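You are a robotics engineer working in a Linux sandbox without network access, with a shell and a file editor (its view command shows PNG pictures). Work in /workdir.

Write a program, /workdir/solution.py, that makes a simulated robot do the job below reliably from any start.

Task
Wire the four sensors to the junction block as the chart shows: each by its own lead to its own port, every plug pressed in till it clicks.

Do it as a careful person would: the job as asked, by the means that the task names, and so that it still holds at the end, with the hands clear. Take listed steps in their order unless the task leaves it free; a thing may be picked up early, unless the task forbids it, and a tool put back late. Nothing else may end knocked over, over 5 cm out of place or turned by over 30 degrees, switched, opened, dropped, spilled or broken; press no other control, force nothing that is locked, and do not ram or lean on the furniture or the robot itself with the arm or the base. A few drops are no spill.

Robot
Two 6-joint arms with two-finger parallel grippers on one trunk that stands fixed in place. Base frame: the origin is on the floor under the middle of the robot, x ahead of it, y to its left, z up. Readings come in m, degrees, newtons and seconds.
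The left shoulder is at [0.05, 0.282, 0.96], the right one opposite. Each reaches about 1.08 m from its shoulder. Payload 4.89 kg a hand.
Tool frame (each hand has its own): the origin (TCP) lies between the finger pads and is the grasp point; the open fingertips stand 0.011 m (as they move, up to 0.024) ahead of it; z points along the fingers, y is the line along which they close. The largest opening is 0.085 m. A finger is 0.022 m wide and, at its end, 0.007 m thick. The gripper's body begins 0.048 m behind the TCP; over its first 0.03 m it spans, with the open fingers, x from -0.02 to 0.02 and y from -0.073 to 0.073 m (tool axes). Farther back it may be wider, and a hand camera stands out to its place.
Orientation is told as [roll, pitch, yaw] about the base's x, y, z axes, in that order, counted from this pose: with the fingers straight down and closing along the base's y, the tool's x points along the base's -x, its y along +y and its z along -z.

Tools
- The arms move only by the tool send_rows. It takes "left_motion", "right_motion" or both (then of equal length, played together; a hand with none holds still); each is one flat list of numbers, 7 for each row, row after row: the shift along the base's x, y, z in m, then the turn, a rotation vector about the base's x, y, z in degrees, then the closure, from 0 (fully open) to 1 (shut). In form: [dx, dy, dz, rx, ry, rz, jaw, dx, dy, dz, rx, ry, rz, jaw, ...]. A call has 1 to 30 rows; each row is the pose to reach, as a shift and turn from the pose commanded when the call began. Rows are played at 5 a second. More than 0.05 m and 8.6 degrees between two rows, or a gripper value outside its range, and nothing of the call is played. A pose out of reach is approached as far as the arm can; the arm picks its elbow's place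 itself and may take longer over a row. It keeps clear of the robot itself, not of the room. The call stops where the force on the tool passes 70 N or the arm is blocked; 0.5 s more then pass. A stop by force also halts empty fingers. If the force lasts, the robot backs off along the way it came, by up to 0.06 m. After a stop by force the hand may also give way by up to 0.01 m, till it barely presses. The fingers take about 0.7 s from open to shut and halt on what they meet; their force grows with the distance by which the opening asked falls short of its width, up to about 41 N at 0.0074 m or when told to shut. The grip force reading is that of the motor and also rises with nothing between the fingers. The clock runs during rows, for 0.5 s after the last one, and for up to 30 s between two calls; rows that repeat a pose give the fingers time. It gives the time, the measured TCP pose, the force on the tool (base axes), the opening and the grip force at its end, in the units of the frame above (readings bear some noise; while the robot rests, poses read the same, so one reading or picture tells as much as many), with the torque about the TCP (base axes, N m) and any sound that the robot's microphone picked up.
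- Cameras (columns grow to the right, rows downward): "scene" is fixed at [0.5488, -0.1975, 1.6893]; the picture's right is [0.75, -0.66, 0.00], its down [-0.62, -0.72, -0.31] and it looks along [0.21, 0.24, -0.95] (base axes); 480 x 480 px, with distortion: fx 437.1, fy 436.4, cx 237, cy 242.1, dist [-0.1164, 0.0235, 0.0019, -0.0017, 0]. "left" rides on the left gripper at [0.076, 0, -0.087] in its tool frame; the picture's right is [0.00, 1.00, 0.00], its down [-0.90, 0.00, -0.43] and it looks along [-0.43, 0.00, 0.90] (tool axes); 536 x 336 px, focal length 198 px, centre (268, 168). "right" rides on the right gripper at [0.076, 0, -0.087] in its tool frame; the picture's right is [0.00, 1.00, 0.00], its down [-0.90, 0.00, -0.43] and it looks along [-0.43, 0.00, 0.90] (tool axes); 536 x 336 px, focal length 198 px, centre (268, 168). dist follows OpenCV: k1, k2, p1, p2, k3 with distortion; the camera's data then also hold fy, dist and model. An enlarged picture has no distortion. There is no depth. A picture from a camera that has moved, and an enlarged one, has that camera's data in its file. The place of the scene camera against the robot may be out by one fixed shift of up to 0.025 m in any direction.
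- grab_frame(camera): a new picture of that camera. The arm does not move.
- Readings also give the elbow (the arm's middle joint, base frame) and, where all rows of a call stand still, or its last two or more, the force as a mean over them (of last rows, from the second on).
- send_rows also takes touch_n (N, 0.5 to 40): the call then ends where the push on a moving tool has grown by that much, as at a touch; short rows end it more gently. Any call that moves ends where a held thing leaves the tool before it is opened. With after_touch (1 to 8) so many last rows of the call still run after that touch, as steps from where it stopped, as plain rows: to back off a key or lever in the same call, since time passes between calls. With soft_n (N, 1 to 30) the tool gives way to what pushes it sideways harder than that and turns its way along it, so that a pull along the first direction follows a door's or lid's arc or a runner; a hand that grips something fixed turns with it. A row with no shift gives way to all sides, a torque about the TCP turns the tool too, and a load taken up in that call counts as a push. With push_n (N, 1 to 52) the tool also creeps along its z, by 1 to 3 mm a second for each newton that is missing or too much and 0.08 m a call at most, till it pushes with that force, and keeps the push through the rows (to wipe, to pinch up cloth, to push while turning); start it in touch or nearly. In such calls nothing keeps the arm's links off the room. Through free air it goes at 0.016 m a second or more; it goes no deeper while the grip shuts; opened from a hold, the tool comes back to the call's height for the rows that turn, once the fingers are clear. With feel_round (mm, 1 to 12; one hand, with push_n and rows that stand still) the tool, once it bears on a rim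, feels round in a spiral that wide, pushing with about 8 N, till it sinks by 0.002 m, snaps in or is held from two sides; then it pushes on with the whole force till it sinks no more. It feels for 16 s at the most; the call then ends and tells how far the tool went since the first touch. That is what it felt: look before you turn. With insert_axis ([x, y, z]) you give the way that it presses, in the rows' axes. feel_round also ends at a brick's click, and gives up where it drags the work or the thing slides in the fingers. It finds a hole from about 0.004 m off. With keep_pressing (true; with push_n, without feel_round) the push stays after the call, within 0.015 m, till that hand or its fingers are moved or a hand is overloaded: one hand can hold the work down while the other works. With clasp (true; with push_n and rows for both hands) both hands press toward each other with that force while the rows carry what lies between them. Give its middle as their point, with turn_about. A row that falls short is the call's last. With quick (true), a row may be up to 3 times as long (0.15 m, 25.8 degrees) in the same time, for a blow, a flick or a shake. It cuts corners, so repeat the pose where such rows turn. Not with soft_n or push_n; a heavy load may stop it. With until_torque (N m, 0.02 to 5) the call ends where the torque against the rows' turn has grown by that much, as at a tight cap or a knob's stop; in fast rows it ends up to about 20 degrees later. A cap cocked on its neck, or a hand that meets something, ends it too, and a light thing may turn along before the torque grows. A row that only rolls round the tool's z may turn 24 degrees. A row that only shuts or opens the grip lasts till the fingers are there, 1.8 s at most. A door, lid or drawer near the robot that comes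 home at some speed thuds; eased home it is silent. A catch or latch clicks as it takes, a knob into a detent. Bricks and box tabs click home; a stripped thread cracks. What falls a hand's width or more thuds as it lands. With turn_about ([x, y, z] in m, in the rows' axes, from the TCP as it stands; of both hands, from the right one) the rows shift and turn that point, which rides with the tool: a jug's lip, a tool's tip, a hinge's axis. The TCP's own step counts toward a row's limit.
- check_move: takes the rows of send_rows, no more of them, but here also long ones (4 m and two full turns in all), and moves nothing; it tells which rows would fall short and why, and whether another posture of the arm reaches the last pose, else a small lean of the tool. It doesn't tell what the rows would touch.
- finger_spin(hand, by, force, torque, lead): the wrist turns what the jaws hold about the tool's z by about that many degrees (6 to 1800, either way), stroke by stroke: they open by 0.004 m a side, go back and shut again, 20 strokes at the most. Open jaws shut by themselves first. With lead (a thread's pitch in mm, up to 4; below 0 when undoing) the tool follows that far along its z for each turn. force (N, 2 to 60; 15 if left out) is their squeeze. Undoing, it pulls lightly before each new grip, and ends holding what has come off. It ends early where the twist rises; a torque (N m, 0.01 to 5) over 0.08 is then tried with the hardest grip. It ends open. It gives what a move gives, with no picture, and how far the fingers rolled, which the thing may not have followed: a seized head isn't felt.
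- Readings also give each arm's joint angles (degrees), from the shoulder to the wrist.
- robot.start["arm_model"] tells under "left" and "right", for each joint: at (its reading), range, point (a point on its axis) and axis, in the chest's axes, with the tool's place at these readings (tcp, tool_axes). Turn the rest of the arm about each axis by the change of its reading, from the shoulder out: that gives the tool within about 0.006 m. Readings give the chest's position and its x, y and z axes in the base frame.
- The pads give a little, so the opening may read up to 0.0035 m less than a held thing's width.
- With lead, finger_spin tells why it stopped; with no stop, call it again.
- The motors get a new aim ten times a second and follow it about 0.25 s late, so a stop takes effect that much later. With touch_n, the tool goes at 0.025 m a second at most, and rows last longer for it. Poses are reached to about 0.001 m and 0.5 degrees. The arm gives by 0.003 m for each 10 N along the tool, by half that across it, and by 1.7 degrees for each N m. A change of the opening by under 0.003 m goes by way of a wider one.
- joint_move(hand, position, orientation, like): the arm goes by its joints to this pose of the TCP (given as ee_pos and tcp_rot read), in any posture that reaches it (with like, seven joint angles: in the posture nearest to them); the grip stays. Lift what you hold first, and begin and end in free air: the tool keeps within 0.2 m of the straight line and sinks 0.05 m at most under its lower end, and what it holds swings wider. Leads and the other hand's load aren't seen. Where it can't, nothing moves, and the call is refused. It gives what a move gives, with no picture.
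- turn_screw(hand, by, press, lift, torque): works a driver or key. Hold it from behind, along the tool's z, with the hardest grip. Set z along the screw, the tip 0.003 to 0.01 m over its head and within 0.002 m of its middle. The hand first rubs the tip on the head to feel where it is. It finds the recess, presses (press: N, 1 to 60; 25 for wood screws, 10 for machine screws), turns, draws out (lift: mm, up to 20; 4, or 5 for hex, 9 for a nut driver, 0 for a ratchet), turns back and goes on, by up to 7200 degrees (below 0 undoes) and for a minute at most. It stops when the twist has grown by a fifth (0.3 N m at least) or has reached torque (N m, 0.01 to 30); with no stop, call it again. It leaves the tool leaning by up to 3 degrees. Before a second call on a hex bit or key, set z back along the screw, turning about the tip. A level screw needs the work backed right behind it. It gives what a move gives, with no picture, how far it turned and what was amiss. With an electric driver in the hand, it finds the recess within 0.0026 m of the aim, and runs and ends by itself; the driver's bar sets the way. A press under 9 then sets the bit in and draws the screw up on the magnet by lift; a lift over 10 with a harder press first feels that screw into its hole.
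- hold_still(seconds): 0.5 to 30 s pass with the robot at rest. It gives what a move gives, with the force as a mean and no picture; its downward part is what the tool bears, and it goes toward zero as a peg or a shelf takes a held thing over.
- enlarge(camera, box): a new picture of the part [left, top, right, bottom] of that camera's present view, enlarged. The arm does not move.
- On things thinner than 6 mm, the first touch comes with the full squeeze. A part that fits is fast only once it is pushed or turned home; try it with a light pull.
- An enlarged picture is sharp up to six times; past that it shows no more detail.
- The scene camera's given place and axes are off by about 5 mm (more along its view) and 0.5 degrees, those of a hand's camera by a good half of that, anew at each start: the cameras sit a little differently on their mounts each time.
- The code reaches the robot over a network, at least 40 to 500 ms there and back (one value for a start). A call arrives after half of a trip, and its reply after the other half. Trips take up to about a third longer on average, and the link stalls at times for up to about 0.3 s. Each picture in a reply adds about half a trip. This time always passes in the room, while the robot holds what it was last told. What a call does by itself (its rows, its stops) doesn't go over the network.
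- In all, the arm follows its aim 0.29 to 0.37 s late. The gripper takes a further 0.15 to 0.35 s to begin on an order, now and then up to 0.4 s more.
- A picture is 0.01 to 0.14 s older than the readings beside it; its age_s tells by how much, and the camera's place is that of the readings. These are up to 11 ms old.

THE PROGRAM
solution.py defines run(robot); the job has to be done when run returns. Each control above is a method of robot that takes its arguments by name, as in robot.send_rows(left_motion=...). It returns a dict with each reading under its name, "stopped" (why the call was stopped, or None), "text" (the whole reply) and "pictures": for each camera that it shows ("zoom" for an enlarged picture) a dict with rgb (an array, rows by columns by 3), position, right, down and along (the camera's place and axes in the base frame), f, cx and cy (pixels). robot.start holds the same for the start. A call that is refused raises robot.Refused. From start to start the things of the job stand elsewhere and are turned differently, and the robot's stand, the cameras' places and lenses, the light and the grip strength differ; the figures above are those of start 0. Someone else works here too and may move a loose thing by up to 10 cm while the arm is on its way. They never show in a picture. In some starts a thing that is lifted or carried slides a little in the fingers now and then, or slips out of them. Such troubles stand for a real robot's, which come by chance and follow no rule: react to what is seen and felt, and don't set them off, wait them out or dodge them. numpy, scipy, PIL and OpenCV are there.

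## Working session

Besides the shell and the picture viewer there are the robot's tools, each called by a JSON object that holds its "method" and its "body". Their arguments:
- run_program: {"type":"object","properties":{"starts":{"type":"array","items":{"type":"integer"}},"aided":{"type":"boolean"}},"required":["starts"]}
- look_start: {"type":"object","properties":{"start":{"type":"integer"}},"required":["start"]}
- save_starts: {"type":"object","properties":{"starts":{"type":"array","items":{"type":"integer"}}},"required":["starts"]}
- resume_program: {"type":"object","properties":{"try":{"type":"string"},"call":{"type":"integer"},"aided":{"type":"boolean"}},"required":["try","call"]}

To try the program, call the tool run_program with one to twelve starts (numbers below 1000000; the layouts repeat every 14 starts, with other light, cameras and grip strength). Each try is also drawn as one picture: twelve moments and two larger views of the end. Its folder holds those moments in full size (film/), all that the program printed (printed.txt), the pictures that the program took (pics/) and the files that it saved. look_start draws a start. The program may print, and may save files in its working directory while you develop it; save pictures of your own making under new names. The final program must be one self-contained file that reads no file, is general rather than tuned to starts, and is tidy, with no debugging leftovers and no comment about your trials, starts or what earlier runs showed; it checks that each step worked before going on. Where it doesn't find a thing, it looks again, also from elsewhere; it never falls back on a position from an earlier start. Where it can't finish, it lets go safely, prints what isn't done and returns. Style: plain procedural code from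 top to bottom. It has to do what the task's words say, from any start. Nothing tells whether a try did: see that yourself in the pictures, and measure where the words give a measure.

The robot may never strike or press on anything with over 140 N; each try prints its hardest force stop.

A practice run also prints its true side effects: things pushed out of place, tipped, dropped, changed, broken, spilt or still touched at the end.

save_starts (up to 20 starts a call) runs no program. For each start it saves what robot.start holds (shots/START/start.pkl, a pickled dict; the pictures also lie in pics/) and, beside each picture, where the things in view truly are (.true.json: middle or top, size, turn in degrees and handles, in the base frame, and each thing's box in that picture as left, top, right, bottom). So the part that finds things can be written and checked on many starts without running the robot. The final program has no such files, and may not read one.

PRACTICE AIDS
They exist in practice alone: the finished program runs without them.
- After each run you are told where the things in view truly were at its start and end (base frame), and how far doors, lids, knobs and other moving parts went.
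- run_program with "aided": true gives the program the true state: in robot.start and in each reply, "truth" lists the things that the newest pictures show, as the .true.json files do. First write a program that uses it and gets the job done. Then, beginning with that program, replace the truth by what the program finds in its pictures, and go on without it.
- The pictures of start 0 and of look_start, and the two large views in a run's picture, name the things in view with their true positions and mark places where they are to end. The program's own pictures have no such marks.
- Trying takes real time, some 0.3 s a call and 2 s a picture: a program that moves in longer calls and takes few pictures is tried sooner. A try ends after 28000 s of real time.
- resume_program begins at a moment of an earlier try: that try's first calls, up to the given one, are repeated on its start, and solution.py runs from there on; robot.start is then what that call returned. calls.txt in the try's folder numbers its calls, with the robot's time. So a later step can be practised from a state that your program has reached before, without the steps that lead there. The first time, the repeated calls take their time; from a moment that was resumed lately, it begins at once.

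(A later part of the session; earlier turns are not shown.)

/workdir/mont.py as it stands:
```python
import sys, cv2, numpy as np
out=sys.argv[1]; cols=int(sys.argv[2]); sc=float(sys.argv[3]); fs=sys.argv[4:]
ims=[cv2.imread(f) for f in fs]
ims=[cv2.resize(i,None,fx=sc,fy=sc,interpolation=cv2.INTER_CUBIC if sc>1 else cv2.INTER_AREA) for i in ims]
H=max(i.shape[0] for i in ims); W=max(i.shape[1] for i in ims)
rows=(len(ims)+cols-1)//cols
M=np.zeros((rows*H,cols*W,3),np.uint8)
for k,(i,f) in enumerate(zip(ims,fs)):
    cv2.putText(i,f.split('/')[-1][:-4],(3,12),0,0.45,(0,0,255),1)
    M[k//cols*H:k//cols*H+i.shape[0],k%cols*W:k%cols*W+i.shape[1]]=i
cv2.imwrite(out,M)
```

View /workdir/v/a.png

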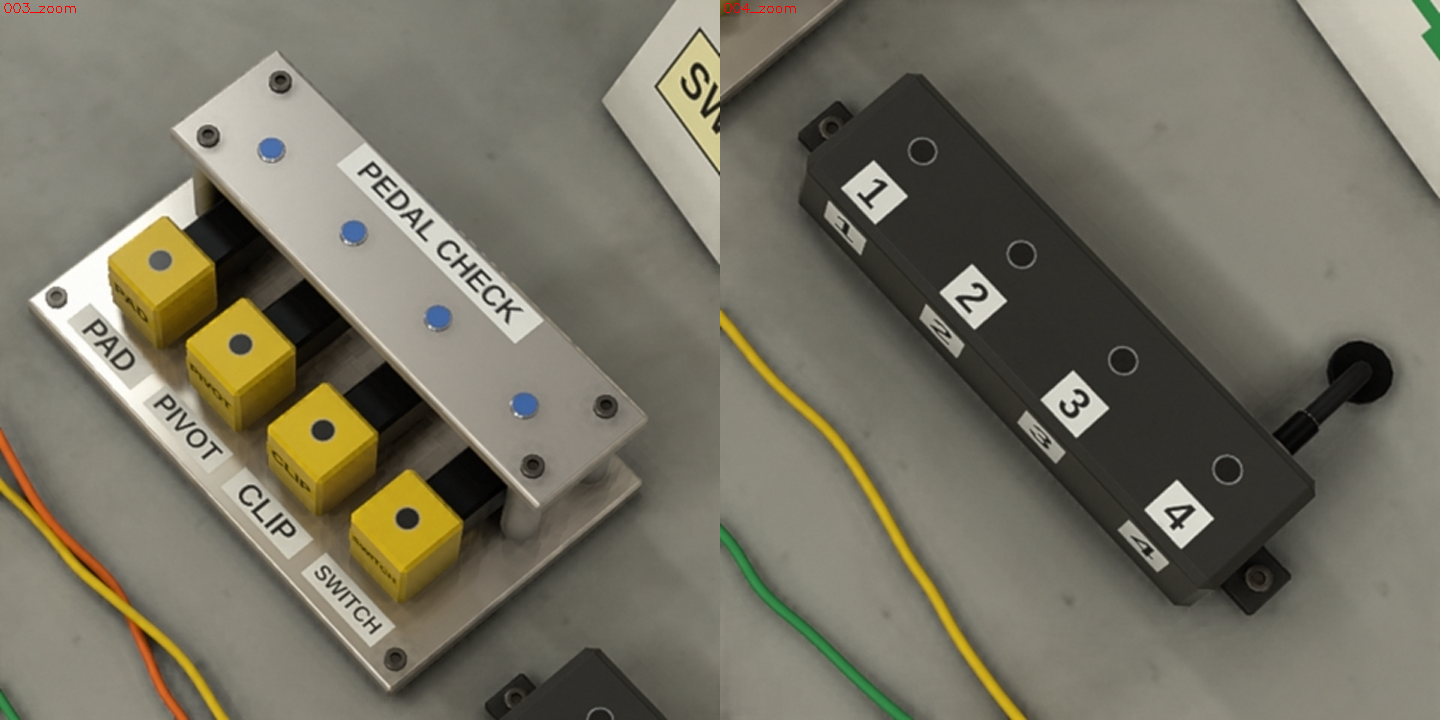

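View /workdir/v/b.png

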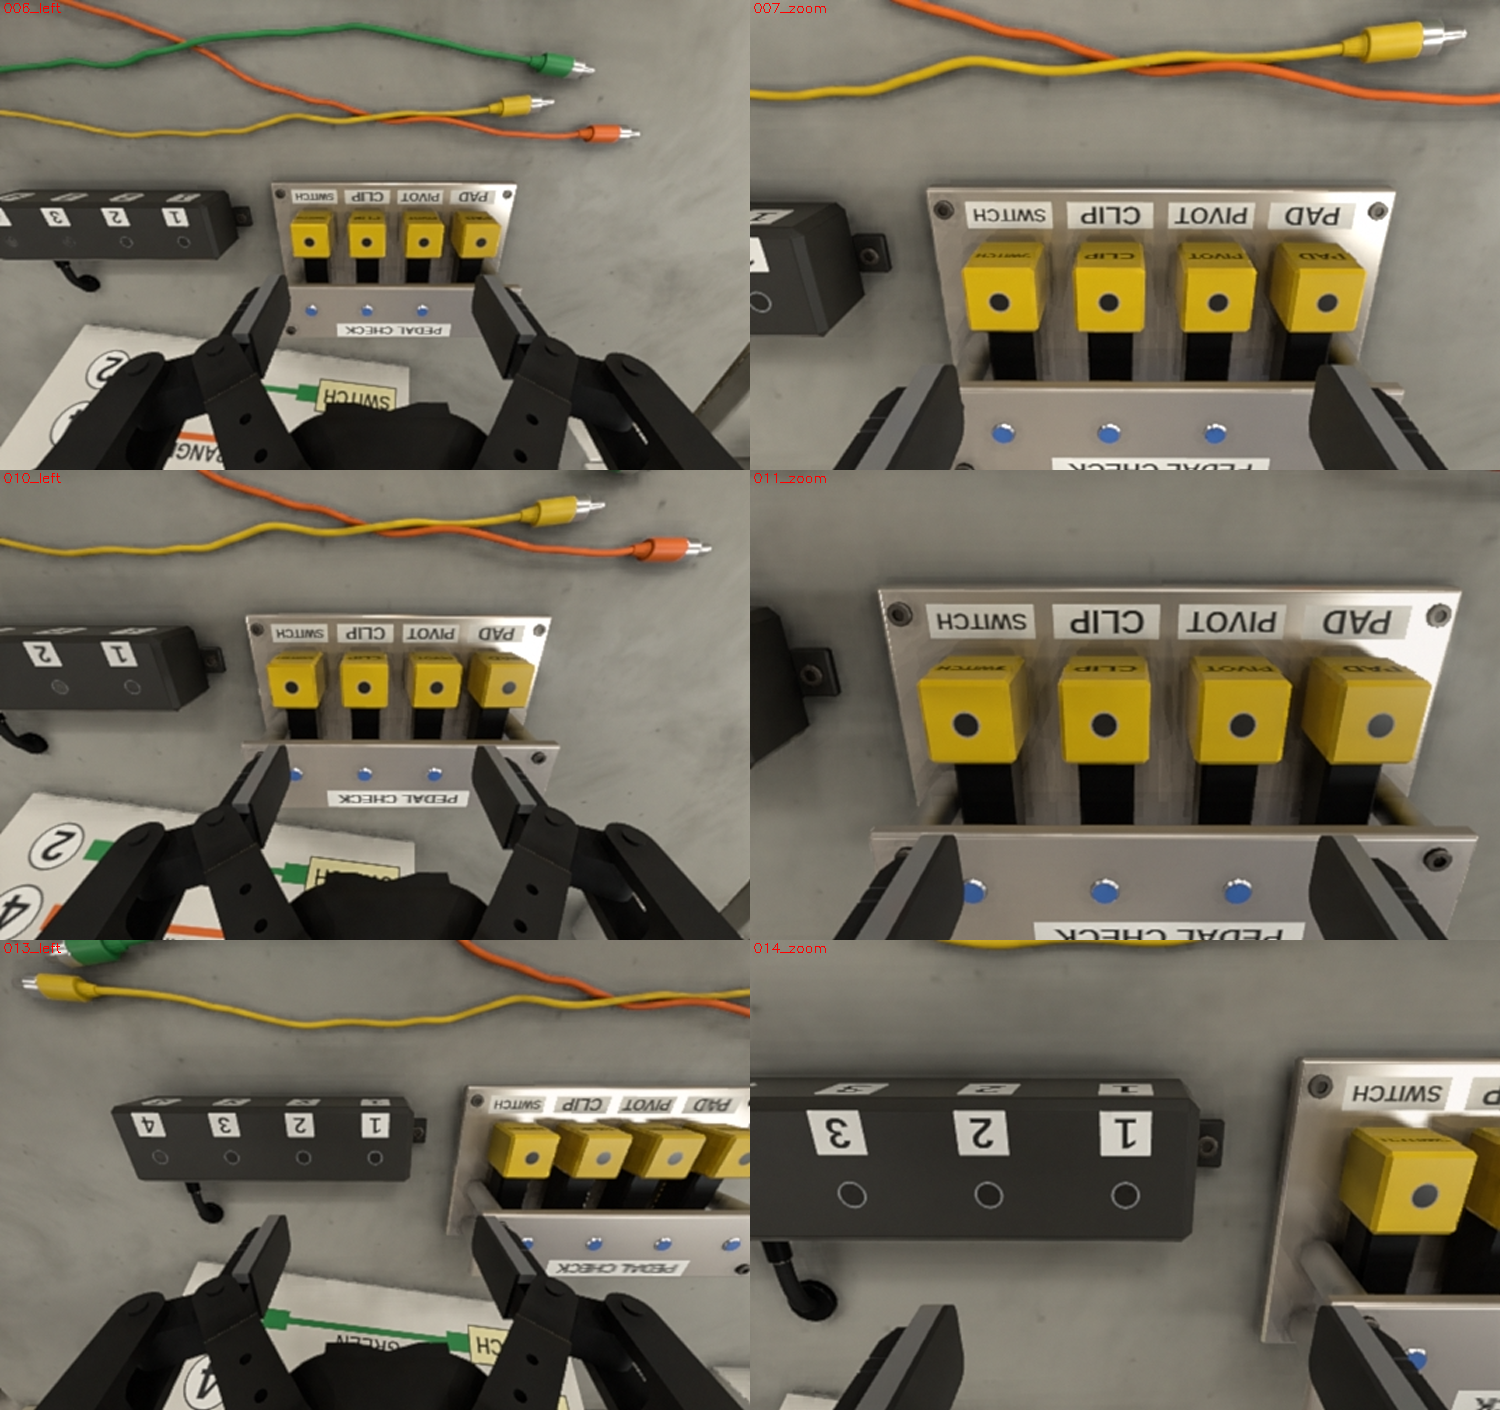

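View /workdir/v/c.png

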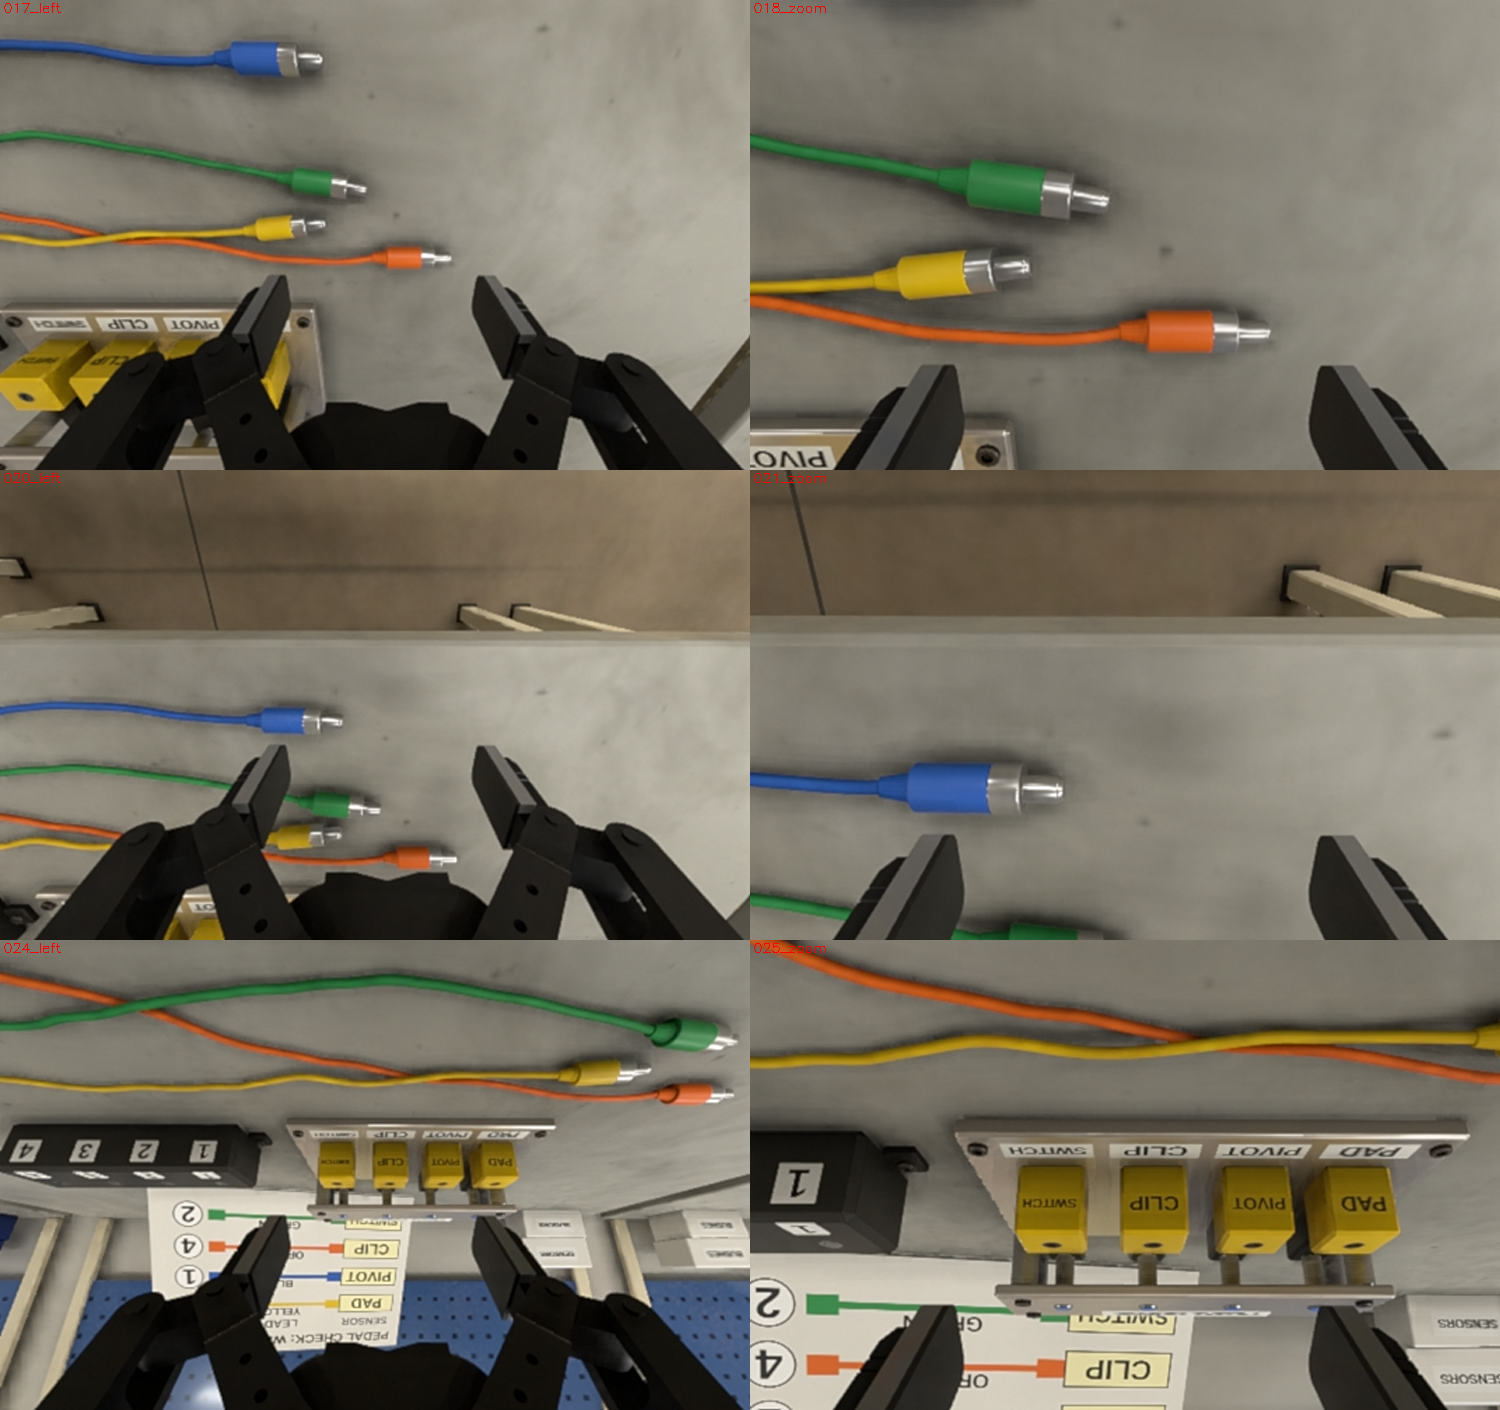

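```bash
cd /workdir; cat > tl.py <<'EOF'
import numpy as np, json, cv2, pickle
np.set_printoptions(precision=4,suppress=True,linewidth=160)
def load(p):
    d=json.load(open(p+'.json')); d={k:(np.array(v) if isinstance(v,list) else v) for k,v in d.items()}
    d['rgb']=cv2.imread(p+'.png')[:,:,::-1].copy(); return d
def ray(c,u,v):
    x=(u-c['cx'])/c['f']; y=(v-c['cy'])/c.get('fy',c['f'])
    if 'dist' in c:
        K=np.array([[c['f'],0,c['cx']],[0,c['fy'],c['cy']],[0,0,1]])
        x,y=cv2.undistortPoints(np.array([[[u,v]]],float),K,np.array(c['dist'],float))[0,0]
    d=c['along']+x*c['right']+y*c['down']; return d/np.linalg.norm(d)
def onz(c,u,v,z):
    d=ray(c,u,v); return c['position']+d*(z-c['position'][2])/d[2]
def tri(obs):
    A=np.zeros((3,3));b=np.zeros(3)
    for c,u,v in obs:
        d=ray(c,u,v);M=np.eye(3)-np.outer(d,d);A+=M;b+=M@c['position']
    return np.linalg.solve(A,b)
EOF
python3 - <<'EOF'
from tl import *
P='runs/002_start0/pics/'
z7,z11,z14,z25,z18,z21=[load(P+n) for n in ['007_zoom','011_zoom','014_zoom','025_zoom','018_zoom','021_zoom']]
def q(c,x,y,r): return (c,(x-750)/1.4,(y-470*r)/1.4)
print('switch',tri([q(z7,999,302,0),q(z11,965,725,1),q(z14,1424,1195,2),q(z25,1047,1245,2)]))
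print('clip',tri([q(z7,1108,302,0),q(z11,1103,725,1),q(z25,1151,1245,2)]))
print('pivot',tri([q(z7,1217,302,0),q(z11,1242,725,1),q(z25,1252,1245,2)]))
print('pad',tri([q(z7,1327,302,0),q(z11,1380,725,1),q(z25,1353,1245,2)]))
p1=tri([q(z7,760,302,0),q(z14,1125,1195,2)]);print('p1',p1)
for x in (989,852): print(onz(*q(z14,x,1195,2),p1[2]))
print('ring', onz(*q(z14,1111,1195,2),p1[2]),onz(*q(z14,1139,1195,2),p1[2]))
print('label',[onz(*q(z14,x,y,2),p1[2]) for x,y in [(1100,1111),(1153,1111),(1151,1155),(1101,1155)]])
print('block top',[onz(*q(z14,x,y,2),p1[2]) for x,y in [(1190,1100),(1185,1238)]])
print('blue stud',tri([q(z7,1108,433,0),q(z11,1104,891,1),q(z25,1150,1307,2)]))
print('plate corner',tri([q(z7,952,386,0),q(z11,872,830,1),q(z25,997,1288,2)]))
print('base corner',tri([q(z7,928,187,0),q(z11,878,590,1),q(z14,1300,1060,2)]))
print('cube',[onz(*q(z11,x,y,1),0.782) for x,y in [(1060,680),(1149,680),(1146,763),(1062,763)]])
print('plug',[onz(*q(z21,x,788,1),0.7475) for x in [878,908,988,1020,1063]])
print('plug dia',[onz(*q(z21,950,y,1),0.7475) for y in [764,813]],[onz(*q(z21,1040,y,1),0.7475) for y in [775,803]],[onz(*q(z21,800,y,1),0.7475) for y in [774,788]])
for i in range(14):
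    t=json.load(open(f'shots/{i}/pics/000_scene.true.json'))['things']
    print(i,' '.join(f"{x['name'][:1]}{x['centre']}" for x in t if 'plug' in x['name']), [x['name'] for x in t if 'plug' not in x['name'] and 'lead' not in x['name']])
EOF
```

```text
switch [0.8355 0.0581 0.7848]
clip [0.8343 0.1102 0.7868]
pivot [0.8342 0.161  0.7869]
pad [0.8342 0.2117 0.7869]
p1 [ 0.8367 -0.0552  0.7816]
[ 0.8366 -0.107   0.7816]
[ 0.8366 -0.1592  0.7816]
ring [ 0.8366 -0.0605  0.7816] [ 0.8366 -0.0499  0.7816]
label [array([ 0.8046, -0.064 ,  0.7816]), array([ 0.8046, -0.0453,  0.7816]), array([ 0.8208, -0.0456,  0.7816]), array([ 0.8208, -0.064 ,  0.7816])]
block top [array([ 0.8007, -0.0324,  0.7816]), array([ 0.8549, -0.0315,  0.7816])]
blue stud [0.8942 0.1108 0.8068]
plate corner [0.8709 0.0289 0.8006]
base corner [0.7928 0.0173 0.74  ]
cube [array([0.8189, 0.0952, 0.782 ]), array([0.8189, 0.1274, 0.782 ]), array([0.8523, 0.1268, 0.782 ]), array([0.8523, 0.0942, 0.782 ])]
plug [array([0.6265, 0.2248, 0.7475]), array([0.6264, 0.2333, 0.7475]), array([0.6264, 0.2558, 0.7475]), array([0.6264, 0.2648, 0.7475]), array([0.6264, 0.277 , 0.7475])]
plug dia [array([0.6189, 0.2462, 0.7475]), array([0.6347, 0.244 , 0.7475])] [array([0.6223, 0.2708, 0.7475]), array([0.6313, 0.2701, 0.7475])] [array([0.622 , 0.204 , 0.7475]), array([0.6265, 0.2029, 0.7475])]
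0 y[0.722, 0.242, 0.747] y[0.726, -0.277, 0.747] b[0.629, 0.247, 0.747] b[0.622, -0.273, 0.747] o[0.745, 0.326, 0.747] o[0.633, -0.179, 0.748] g[0.693, 0.269, 0.747] g[0.705, -0.248, 0.747] []
1 y[0.666, 0.386, 0.747] y[0.654, -0.134, 0.747] b[0.626, 0.194, 0.747] b[0.641, -0.325, 0.747] o[0.726, 0.389, 0.747] o[0.748, -0.13, 0.747] g[0.676, 0.279, 0.747] g[0.679, -0.241, 0.747] []
2 y[0.775, 0.215, 0.747] y[0.778, -0.305, 0.747] b[0.66, 0.163, 0.747] b[0.681, -0.356, 0.747] o[0.812, 0.306, 0.747] o[0.81, -0.214, 0.747] g[0.74, 0.275, 0.747] g[0.743, -0.245, 0.747] []
3 y[0.853, 0.346, 0.747] y[0.759, -0.16, 0.748] b[0.674, 0.238, 0.747] b[0.675, -0.282, 0.747] o[0.798, 0.228, 0.747] o[0.799, -0.279, 0.747] g[0.728, 0.304, 0.747] g[0.718, -0.216, 0.747] []
4 y[0.73, 0.173, 0.747] y[0.715, -0.346, 0.747] b[0.743, 0.324, 0.747] b[0.624, -0.182, 0.747] o[0.759, 0.214, 0.747] o[0.741, -0.302, 0.747] g[0.68, 0.1, 0.748] g[0.784, -0.399, 0.747] []
5 y[0.794, 0.287, 0.747] y[0.611, -0.138, 0.729] b[0.752, 0.127, 0.747] b[0.775, -0.393, 0.747] o[0.734, 0.308, 0.747] o[0.806, -0.205, 0.747] g[0.741, 0.199, 0.747] g[0.686, -0.318, 0.747] []
6 y[0.715, 0.299, 0.748] y[0.718, -0.22, 0.747] b[0.61, 0.33, 0.747] b[0.614, -0.189, 0.747] o[0.689, 0.39, 0.747] o[0.751, -0.127, 0.747] g[0.682, 0.316, 0.747] g[0.677, -0.204, 0.747] []
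7 y[0.725, 0.38, 0.747] y[0.748, -0.137, 0.747] b[0.677, 0.208, 0.747] b[0.742, -0.307, 0.747] o[0.837, 0.423, 0.747] o[0.809, -0.096, 0.747] g[0.758, 0.262, 0.747] g[0.722, -0.245, 0.747] []
8 y[0.732, 0.26, 0.747] y[0.787, -0.258, 0.747] b[0.675, 0.153, 0.747] b[0.684, -0.366, 0.747] o[0.785, 0.117, 0.748] o[0.797, -0.397, 0.747] g[0.831, 0.227, 0.747] g[0.743, -0.276, 0.748] []
9 y[0.724, 0.016, 0.747] y[0.808, -0.496, 0.747] b[0.614, 0.053, 0.747] b[0.629, -0.466, 0.747] o[0.767, 0.135, 0.747] o[0.751, -0.385, 0.747] g[0.673, 0.148, 0.747] g[0.693, -0.371, 0.747] []
10 y[0.822, 0.227, 0.747] y[0.716, -0.279, 0.747] b[0.642, -0.01, 0.747] b[0.725, -0.524, 0.747] o[0.744, 0.064, 0.747] o[0.774, -0.453, 0.747] g[0.621, 0.165, 0.747] g[0.666, -0.353, 0.747] []
11 y[0.709, 0.131, 0.747] y[0.714, -0.345, 0.747] b[0.735, 0.237, 0.747] b[0.696, -0.28, 0.747] o[0.747, 0.157, 0.747] o[0.753, -0.363, 0.747] g[0.665, 0.192, 0.747] g[0.647, -0.327, 0.747] []
12 y[0.773, 0.209, 0.747] y[0.776, -0.311, 0.747] b[0.69, 0.203, 0.747] b[0.671, -0.317, 0.747] o[0.801, 0.309, 0.747] o[0.807, -0.211, 0.747] g[0.728, 0.229, 0.747] g[0.718, -0.291, 0.747] []
13 y[0.76, 0.284, 0.747] y[0.773, -0.225, 0.747] b[0.678, 0.368, 0.747] b[0.688, -0.152, 0.747] o[0.815, 0.32, 0.747] o[0.832, -0.199, 0.747] g[0.741, 0.206, 0.747] g[0.835, -0.304, 0.747] []
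```

```bash
cd /workdir; cat > base.py <<'EOF'
import numpy as np, pickle, cv2
from scipy.spatial.transform import Rotation as Rot
np.set_printoptions(precision=4,suppress=True,linewidth=160)
R0=np.diag([-1.,1,-1])
S={}
def note(r):
    if 'left_ee_pos' in r: S['r']=r
    return r
def pose(h):
    r=S['r']
    return np.array(r[h+'_ee_pos']),Rot.from_euler('xyz',r[h+'_tcp_rot'],degrees=True).as_matrix()@R0
def brief(h,r,tag=''):
    extra=[l for l in r['text'].split('\n') if not any(l.startswith(k) for k in('t:','left_','right_','chest','left joints','right joints'))]
    print(tag,h[0],'t',r['t'],'p',r[h+'_ee_pos'],'rot',r[h+'_tcp_rot'],'F',r[h+'_wrist_force'],'gap',r[h+'_finger_gap'],'g',r[h+'_gripper_force'],'q',r[h+'_joint angles'],r['stopped'],extra,{k:v for k,v in r.items() if 'sound' in k})
def jawfor(w): return float(np.clip(1-w/0.085,0,1))
def go(robot,h,p,R=None,jaw=None,step=0.04,hold=1,tag='',**kw):
    p0,Rn=pose(h)
    if R is None: R=Rn
    if jaw is None: jaw=S.get(h+'jaw',0.)
    S[h+'jaw']=jaw
    d=np.array(p)-p0; rv=Rot.from_matrix(R@Rn.T).as_rotvec(degrees=True)
    n=int(max(np.linalg.norm(d)/step,np.linalg.norm(rv)/8))+1
    rows=[]
    for i in list(range(1,n+1))+[n]*hold:
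        rows+=list(d*i/n)+list(rv*i/n)+[jaw]
    r=note(robot.send_rows(**{h+'_motion':[float(x) for x in rows]},**kw))
    brief(h,r,tag)
    return r
def rel(robot,h,d,n=1,jaw=None,hold=0,tag='',**kw):
    if jaw is None: jaw=S.get(h+'jaw',0.)
    S[h+'jaw']=jaw
    rows=[]
    for i in list(range(1,n+1))+[n]*hold:
        rows+=list(np.array(d)*i/n)+[0,0,0,jaw]
    r=note(robot.send_rows(**{h+'_motion':[float(x) for x in rows]},**kw))
    brief(h,r,tag)
    return r
def frame(a,n,tilt=45):
    a=np.array(a,float);n=np.array(n,float);a/=np.linalg.norm(a);n=n-a*(a@n);n/=np.linalg.norm(n)
    s,c=np.sin(np.radians(tilt)),np.cos(np.radians(tilt))
    z=s*a-c*n; x=c*a+s*n
    return np.array([x,np.cross(z,x),z]).T
def truth(r,name):
    return [t for t in r.get('truth',[]) if t['name']==name]
EOF
cat > e1.py <<'EOF'
def run(robot):
    note(robot.start)
    print(robot.start['truth'][:3])
    go(robot,'right',[0.55,-0.45,1.05])
    h='left'
    R=frame([0,1,0],[0,0,1])
    c=np.array([0.629,0.2395,0.7475])   # contact centre
    corner=np.array([-0.011,0,0.0235])
    tcp=c+[0,0,-0.0065]-R@corner
    go(robot,h,tcp+[0,0,0.10],R,jaw=jawfor(0.028))
    robot.grab_frame(camera=h)
    go(robot,h,tcp+[0,0,0.02],R)
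    go(robot,h,tcp+[0,0,0.02],R)
    robot.grab_frame(camera=h)
    robot.enlarge(camera=h,box=[178,110,358,222])
    rel(robot,h,[0,0,-0.03],n=15,touch_n=4,tag='touch')
    rel(robot,h,[0,0,0.002],hold=1)
    robot.enlarge(camera=h,box=[178,110,358,222])
    rel(robot,h,[0,0,0],jaw=1,hold=3,tag='close')
    robot.enlarge(camera=h,box=[178,110,358,222])
    rel(robot,h,[0,0,0.1],n=5,hold=1,tag='lift')
    robot.enlarge(camera=h,box=[178,110,358,222])
    r=robot.grab_frame(camera='scene'); print(truth(r,'blue plug'))
    R=frame([0,0,-1],[-1,0,0])
    go(robot,h,[0.78,0.158,0.90],R)
    r=robot.grab_frame(camera='scene'); print(truth(r,'blue plug'))
    robot.grab_frame(camera=h)
    c=np.array([0.8365,0.158,0.787+0.034+0.012])
    tcp=c+[0.0065,0,0]-R@corner
    go(robot,h,tcp+[0,0,0.03],R)
    robot.grab_frame(camera=h)
    go(robot,h,tcp,R)
    go(robot,h,tcp,R)
    robot.grab_frame(camera=h)
    r=robot.enlarge(camera=h,box=[178,80,358,192]);print(truth(r,'blue plug'))
    robot.grab_frame(camera='right')
EOF
cat base.py e1.py > solution.py
```

```text
(no output)
```

{"method": "run_program", "body": {"starts": [0], "aided": true}}

```text
start 0: the program ran to its end; ended at 34 s after 25 calls; force stops 0; side effects: sl blue lead a is still touched; picture: runs/003_start0/film.png
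truly, at the start (base frame, m): yellow lead middle [0.736, -0.018, 0.744]; yellow plug middle [0.722, 0.242, 0.747], turned 54.0 degrees; yellow plug middle [0.726, -0.277, 0.747], turned 50.0 degrees; blue lead middle [0.625, -0.013, 0.743]; blue plug middle [0.629, 0.247, 0.747], turned 55.0 degrees; blue plug middle [0.622, -0.273, 0.747], turned 35.0 degrees; orange lead middle [0.708, 0.07, 0.745]; orange plug middle [0.745, 0.326, 0.747], turned -1.0 degrees; orange plug middle [0.633, -0.179, 0.748], turned -180.0 degrees; green lead middle [0.681, 0.011, 0.744]; green plug middle [0.693, 0.269, 0.747], turned 172.0 degrees; green plug middle [0.705, -0.248, 0.747], turned 8.0 degrees
truly, at the end (base frame, m): yellow lead middle [0.736, -0.018, 0.744]; yellow plug middle [0.726, -0.277, 0.748], turned 91.0 degrees; blue lead middle [0.754, -0.012, 0.811]; blue plug middle [0.838, 0.158, 0.826], turned -2.0 degrees; blue plug middle [0.614, -0.21, 0.748], turned 151.0 degrees; orange lead middle [0.716, 0.069, 0.744]; orange plug middle [0.747, 0.326, 0.748], turned -177.0 degrees; orange plug middle [0.686, -0.188, 0.749], turned -28.0 degrees; green lead middle [0.684, 0.011, 0.744]; green plug middle [0.704, -0.248, 0.748], turned 7.0 degrees; wiring chart middle [1.107, -0.06, 0.873], turned -101.0 degrees
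-0.2] gap 0.0273 g 0.0 q [20.7, 43.4, 0.0, 91.9, 115.5, 131.1, -61.6] None [] {}
touch l t 14.4 p [0.6305, 0.2309, 0.7645] rot [-0.2, 44.9, -89.9] F [0.0, 0.1, 1.0] gap 0.0273 g 0.0 q [20.8, 45.4, 0.0, 92.0, 117.5, 131.2, -61.5] stopped in row 13 (left hand): the force on the tool changed by as much as was asked; the commanded pose now lies on the row's line, as far along as the tool got ["stopped in row 13 (left hand): the force on the tool changed by as much as was asked; the commanded pose now lies on the row's line, as far along as the tool got"] {}
 l t 15.8 p [0.6306, 0.2308, 0.7665] rot [-0.2, 44.9, -89.9] F [-0.3, -0.6, -0.2] gap 0.0273 g 0.1 q [20.7, 45.2, 0.0, 92.0, 117.4, 131.1, -61.6] None [] {}
close l t 18.6 p [0.6307, 0.2308, 0.7665] rot [-0.2, 44.9, -89.9] F [0.2, -0.6, -0.1] gap 0.0147 g 41.1 q [20.7, 45.2, 0.0, 92.0, 117.4, 131.1, -61.6] None [] {}
lift l t 21.3 p [0.63, 0.2301, 0.8667] rot [-0.3, 44.9, -89.9] F [-0.8, 0.2, -0.8] gap 0.0147 g 41.0 q [20.8, 36.2, 0.0, 89.8, 106.1, 131.1, -61.4] None [] {}
[{'name': 'blue plug', 'centre': [0.63, 0.246, 0.848], 'size': [0.015, 0.015, 0.054], 'yaw': 178.0, 'tilt': 90, 'foot_top_z': [0.84, 0.855]}, {'name': 'blue plug', 'centre': [0.618, -0.255, 0.748], 'size': [0.015, 0.015, 0.054], 'yaw': 22.0, 'tilt': 90, 'foot_top_z': [0.74, 0.755]}]
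 l t 26.5 p [0.7814, 0.1591, 0.8995] rot [-0.1, -45.1, -0.1] F [-0.1, 0.6, 0.1] gap 0.0147 g 40.4 q [12.6, 38.2, 0.0, 100.4, 183.0, 98.7, 8.9] None [] {}
[{'name': 'blue plug', 'centre': [0.801, 0.159, 0.883], 'size': [0.015, 0.015, 0.054], 'yaw': -2.0, 'tilt': 2, 'foot_top_z': [0.856, 0.911]}, {'name': 'blue plug', 'centre': [0.614, -0.21, 0.748], 'size': [0.015, 0.015, 0.054], 'yaw': 150.0, 'tilt': 90, 'foot_top_z': [0.74, 0.755]}]
 l t 29.1 p [0.8167, 0.1611, 0.8727] rot [0.0, -45.1, 0.4] F [-0.1, 0.5, -0.4] gap 0.0147 g 40.8 q [11.9, 43.8, 0.0, 94.5, 182.8, 98.6, 8.7] None [] {}
 l t 30.9 p [0.8198, 0.1562, 0.8404] rot [0.0, -45.1, -0.1] F [-0.5, -1.1, 0.1] gap 0.0147 g 40.7 q [12.1, 47.6, 0.0, 93.7, 185.7, 98.4, 8.5] None [] {}
 l t 32.3 p [0.819, 0.1581, 0.8418] rot [0.0, -45.1, -0.1] F [0.2, 0.2, 0.5] gap 0.0147 g 40.7 q [12.0, 47.3, 0.0, 94.0, 185.7, 98.3, 8.4] None [] {}
[{'name': 'blue plug', 'centre': [0.838, 0.158, 0.826], 'size': [0.015, 0.015, 0.054], 'yaw': -2.0, 'tilt': 1, 'foot_top_z': [0.799, 0.853]}, {'name': 'blue plug', 'centre': [0.614, -0.21, 0.748], 'size': [0.015, 0.015, 0.054], 'yaw': 151.0, 'tilt': 90, 'foot_top_z': [0.739, 0.757]}]
```

```bash
cd /workdir; P=runs/003_start0/pics; ls $P/*.png | xargs -n1 basename | tr '\n' ' '; head -c 1500 runs/003_start0/printed.txt; python3 mont.py v/a.png 3 1 $(ls $P/*.png | tail -n +4)
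```

```text
000_left.png 000_right.png 000_scene.png 004_left.png 007_left.png 008_zoom.png 012_zoom.png 014_zoom.png 017_zoom.png 018_scene.png 020_scene.png 021_left.png 023_left.png 027_left.png 028_zoom.png 029_right.png [{'name': 'yellow lead', 'centre': [0.736, -0.018, 0.744], 'corners': [[0.727, -0.252, 0.747], [0.727, -0.252, 0.747], [0.725, 0.217, 0.747], [0.725, 0.217, 0.747]], 'top_z': 0.747}, {'name': 'yellow plug', 'centre': [0.722, 0.242, 0.747], 'size': [0.015, 0.015, 0.054], 'yaw': 54.0, 'tilt': 90, 'foot_top_z': [0.74, 0.755]}, {'name': 'yellow plug', 'centre': [0.726, -0.277, 0.747], 'size': [0.015, 0.015, 0.054], 'yaw': 50.0, 'tilt': 90, 'foot_top_z': [0.74, 0.755]}]
 r t 2.7 p [0.5483, -0.4492, 1.0515] rot [0.1, -0.1, -0.1] F [0.0, 0.0, -0.3] gap 0.0852 g 0.1 q [-19.3, -1.5, 0.0, 104.9, 103.5, 89.9, -19.3] None [] {}
 l t 6.5 p [0.6277, 0.2297, 0.8649] rot [0.1, 45.1, -90.1] F [0.5, -0.5, 0.5] gap 0.0273 g 0.0 q [21.0, 36.1, 0.0, 90.5, 106.9, 131.5, -61.5] None [] {}
 l t 8.6 p [0.6281, 0.231, 0.786] rot [0.1, 45.1, -90.0] F [0.3, 0.8, 0.0] gap 0.0273 g 0.0 q [20.9, 43.1, 0.0, 92.4, 115.9, 131.5, -61.6] None [] {}
 l t 10.0 p [0.6304, 0.2312, 0.7853] rot [-0.2, 44.9, -89.9] F [0.4, -0.9, -0.2] gap 0.0273 g 0.0 q [20.7, 43.4, 0.0, 91.9, 115.5, 131.1, -61.6] None [] {}
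touch l t 14.4 p [0.6305, 0.2309, 0.7645] rot [-0.2, 44.9, -89.9] F [0.0, 0.1, 1.0] gap 0.0273 g 0.0 q [20.8, 45.4, 0.0, 92.0, 117.5, 131.2, -61.5] stopped in row 13 (left hand): the force on the tool changed by as much as was asked; the commanded pose now lies on the row's line, as far along as the tool got ["stopped in row 13 (left hand): the force on the tool changed by as much as was asked; the commanded pose 
```

View /workdir/v/a.png

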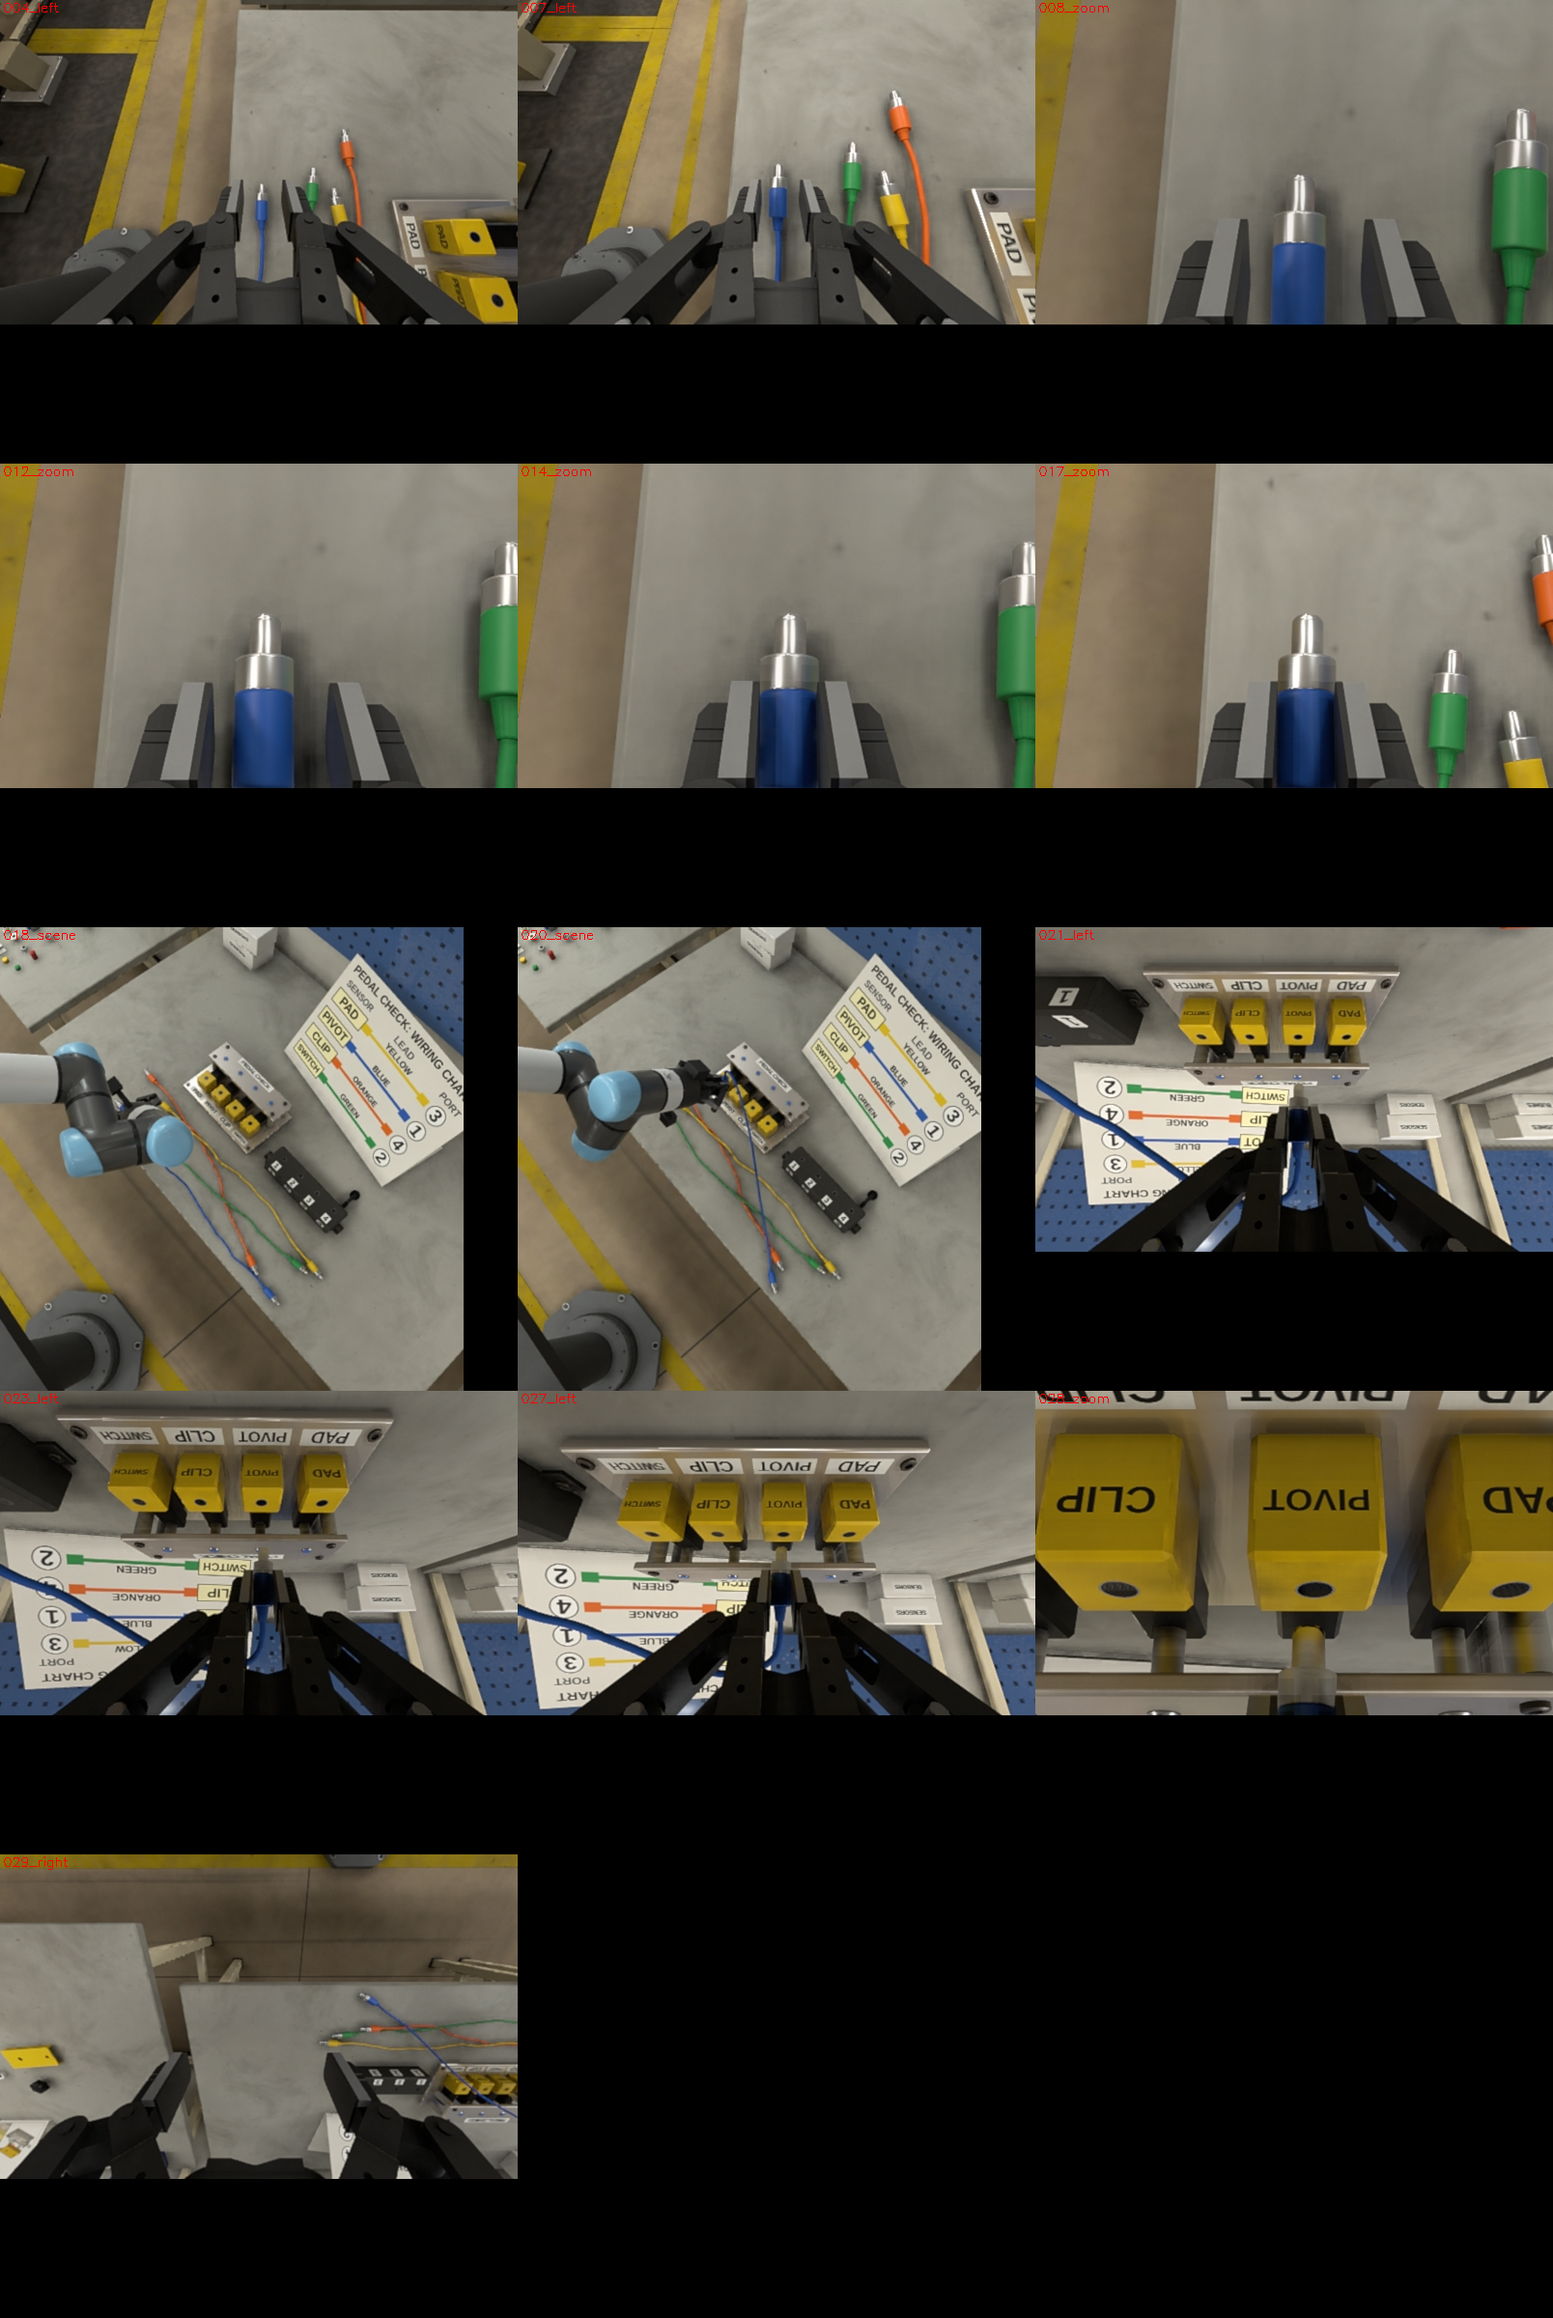

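View /workdir/runs/003_start0/film.png

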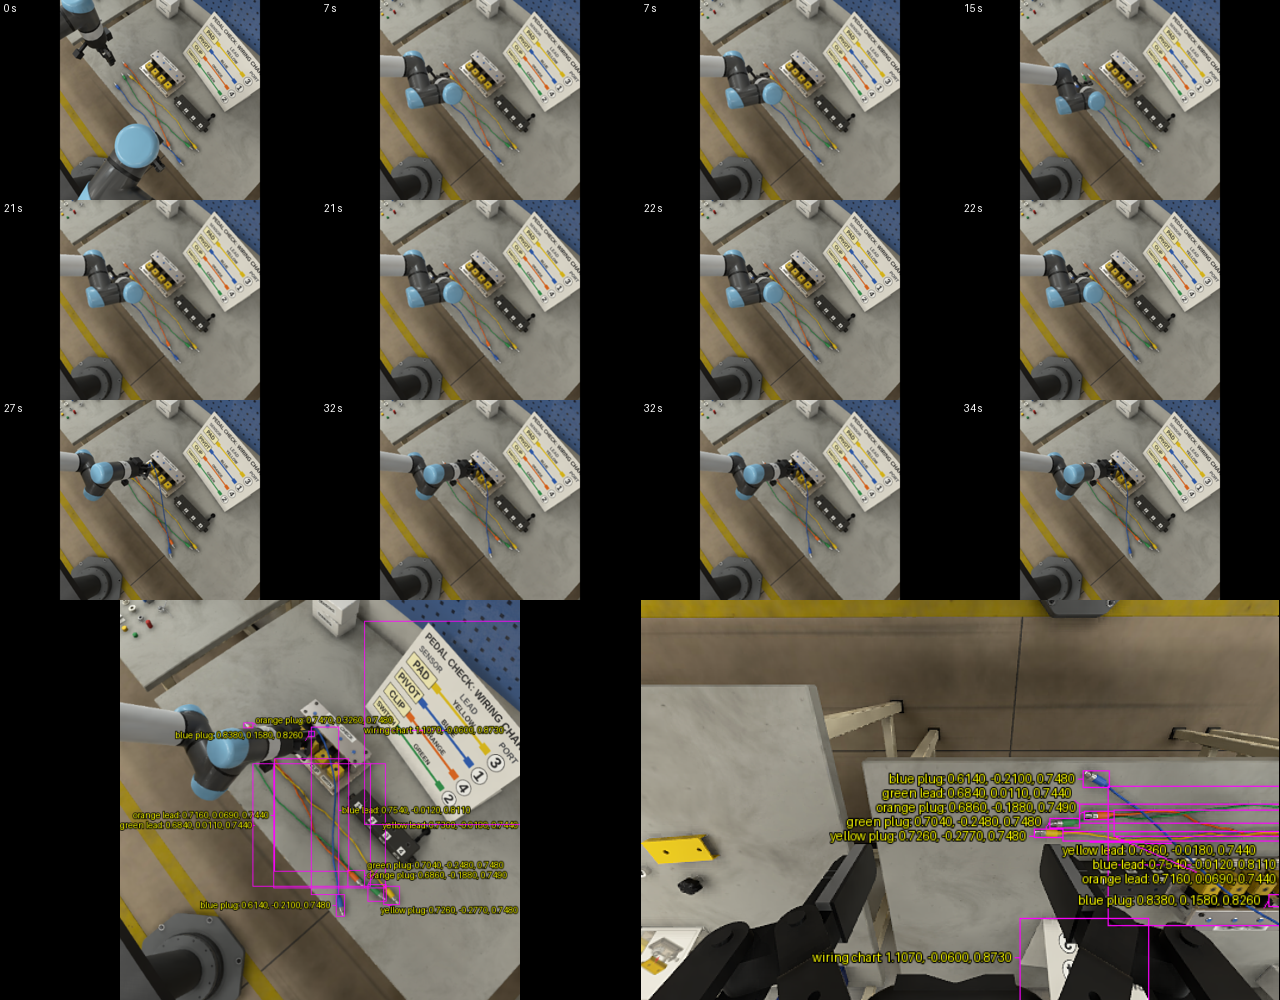

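```bash
cd /workdir; sed -i "s/,r\['stopped'\],extra,/,extra,/" base.py; cat > e2.py <<'EOF'
def run(robot):
    note(robot.hold_still(seconds=0.5))
    h='left'; S[h+'jaw']=1
    r=rel(robot,h,[0,0,-0.03],n=20,touch_n=4,tag='touch')
    print(r.keys())
    robot.enlarge(camera=h,box=[178,110,358,222])
    for i in range(14):
        r=rel(robot,h,[0,0,-0.0015],hold=2)
        if r[h+'_wrist_force'][2]>35: break
    print(r['text'])
    r=robot.enlarge(camera=h,box=[178,110,358,222]);print(truth(r,'blue plug'))
    for i in range(3):
        r=rel(robot,h,[0,0,0.002],hold=2)
    r=rel(robot,h,[0,0,0],jaw=jawfor(0.028),hold=3)
    r=robot.enlarge(camera=h,box=[178,110,358,222]);print(truth(r,'blue plug'))
    r=rel(robot,h,[-0.05,0,0.03],n=5)
    r=robot.grab_frame(camera=h);print(truth(r,'blue plug'))
    r=rel(robot,h,[-0.1,0.05,0.1],n=5)
    r=robot.grab_frame(camera=h);print(truth(r,'blue plug'))
EOF
cat base.py e2.py > solution.py
```

```text
(no output)
```

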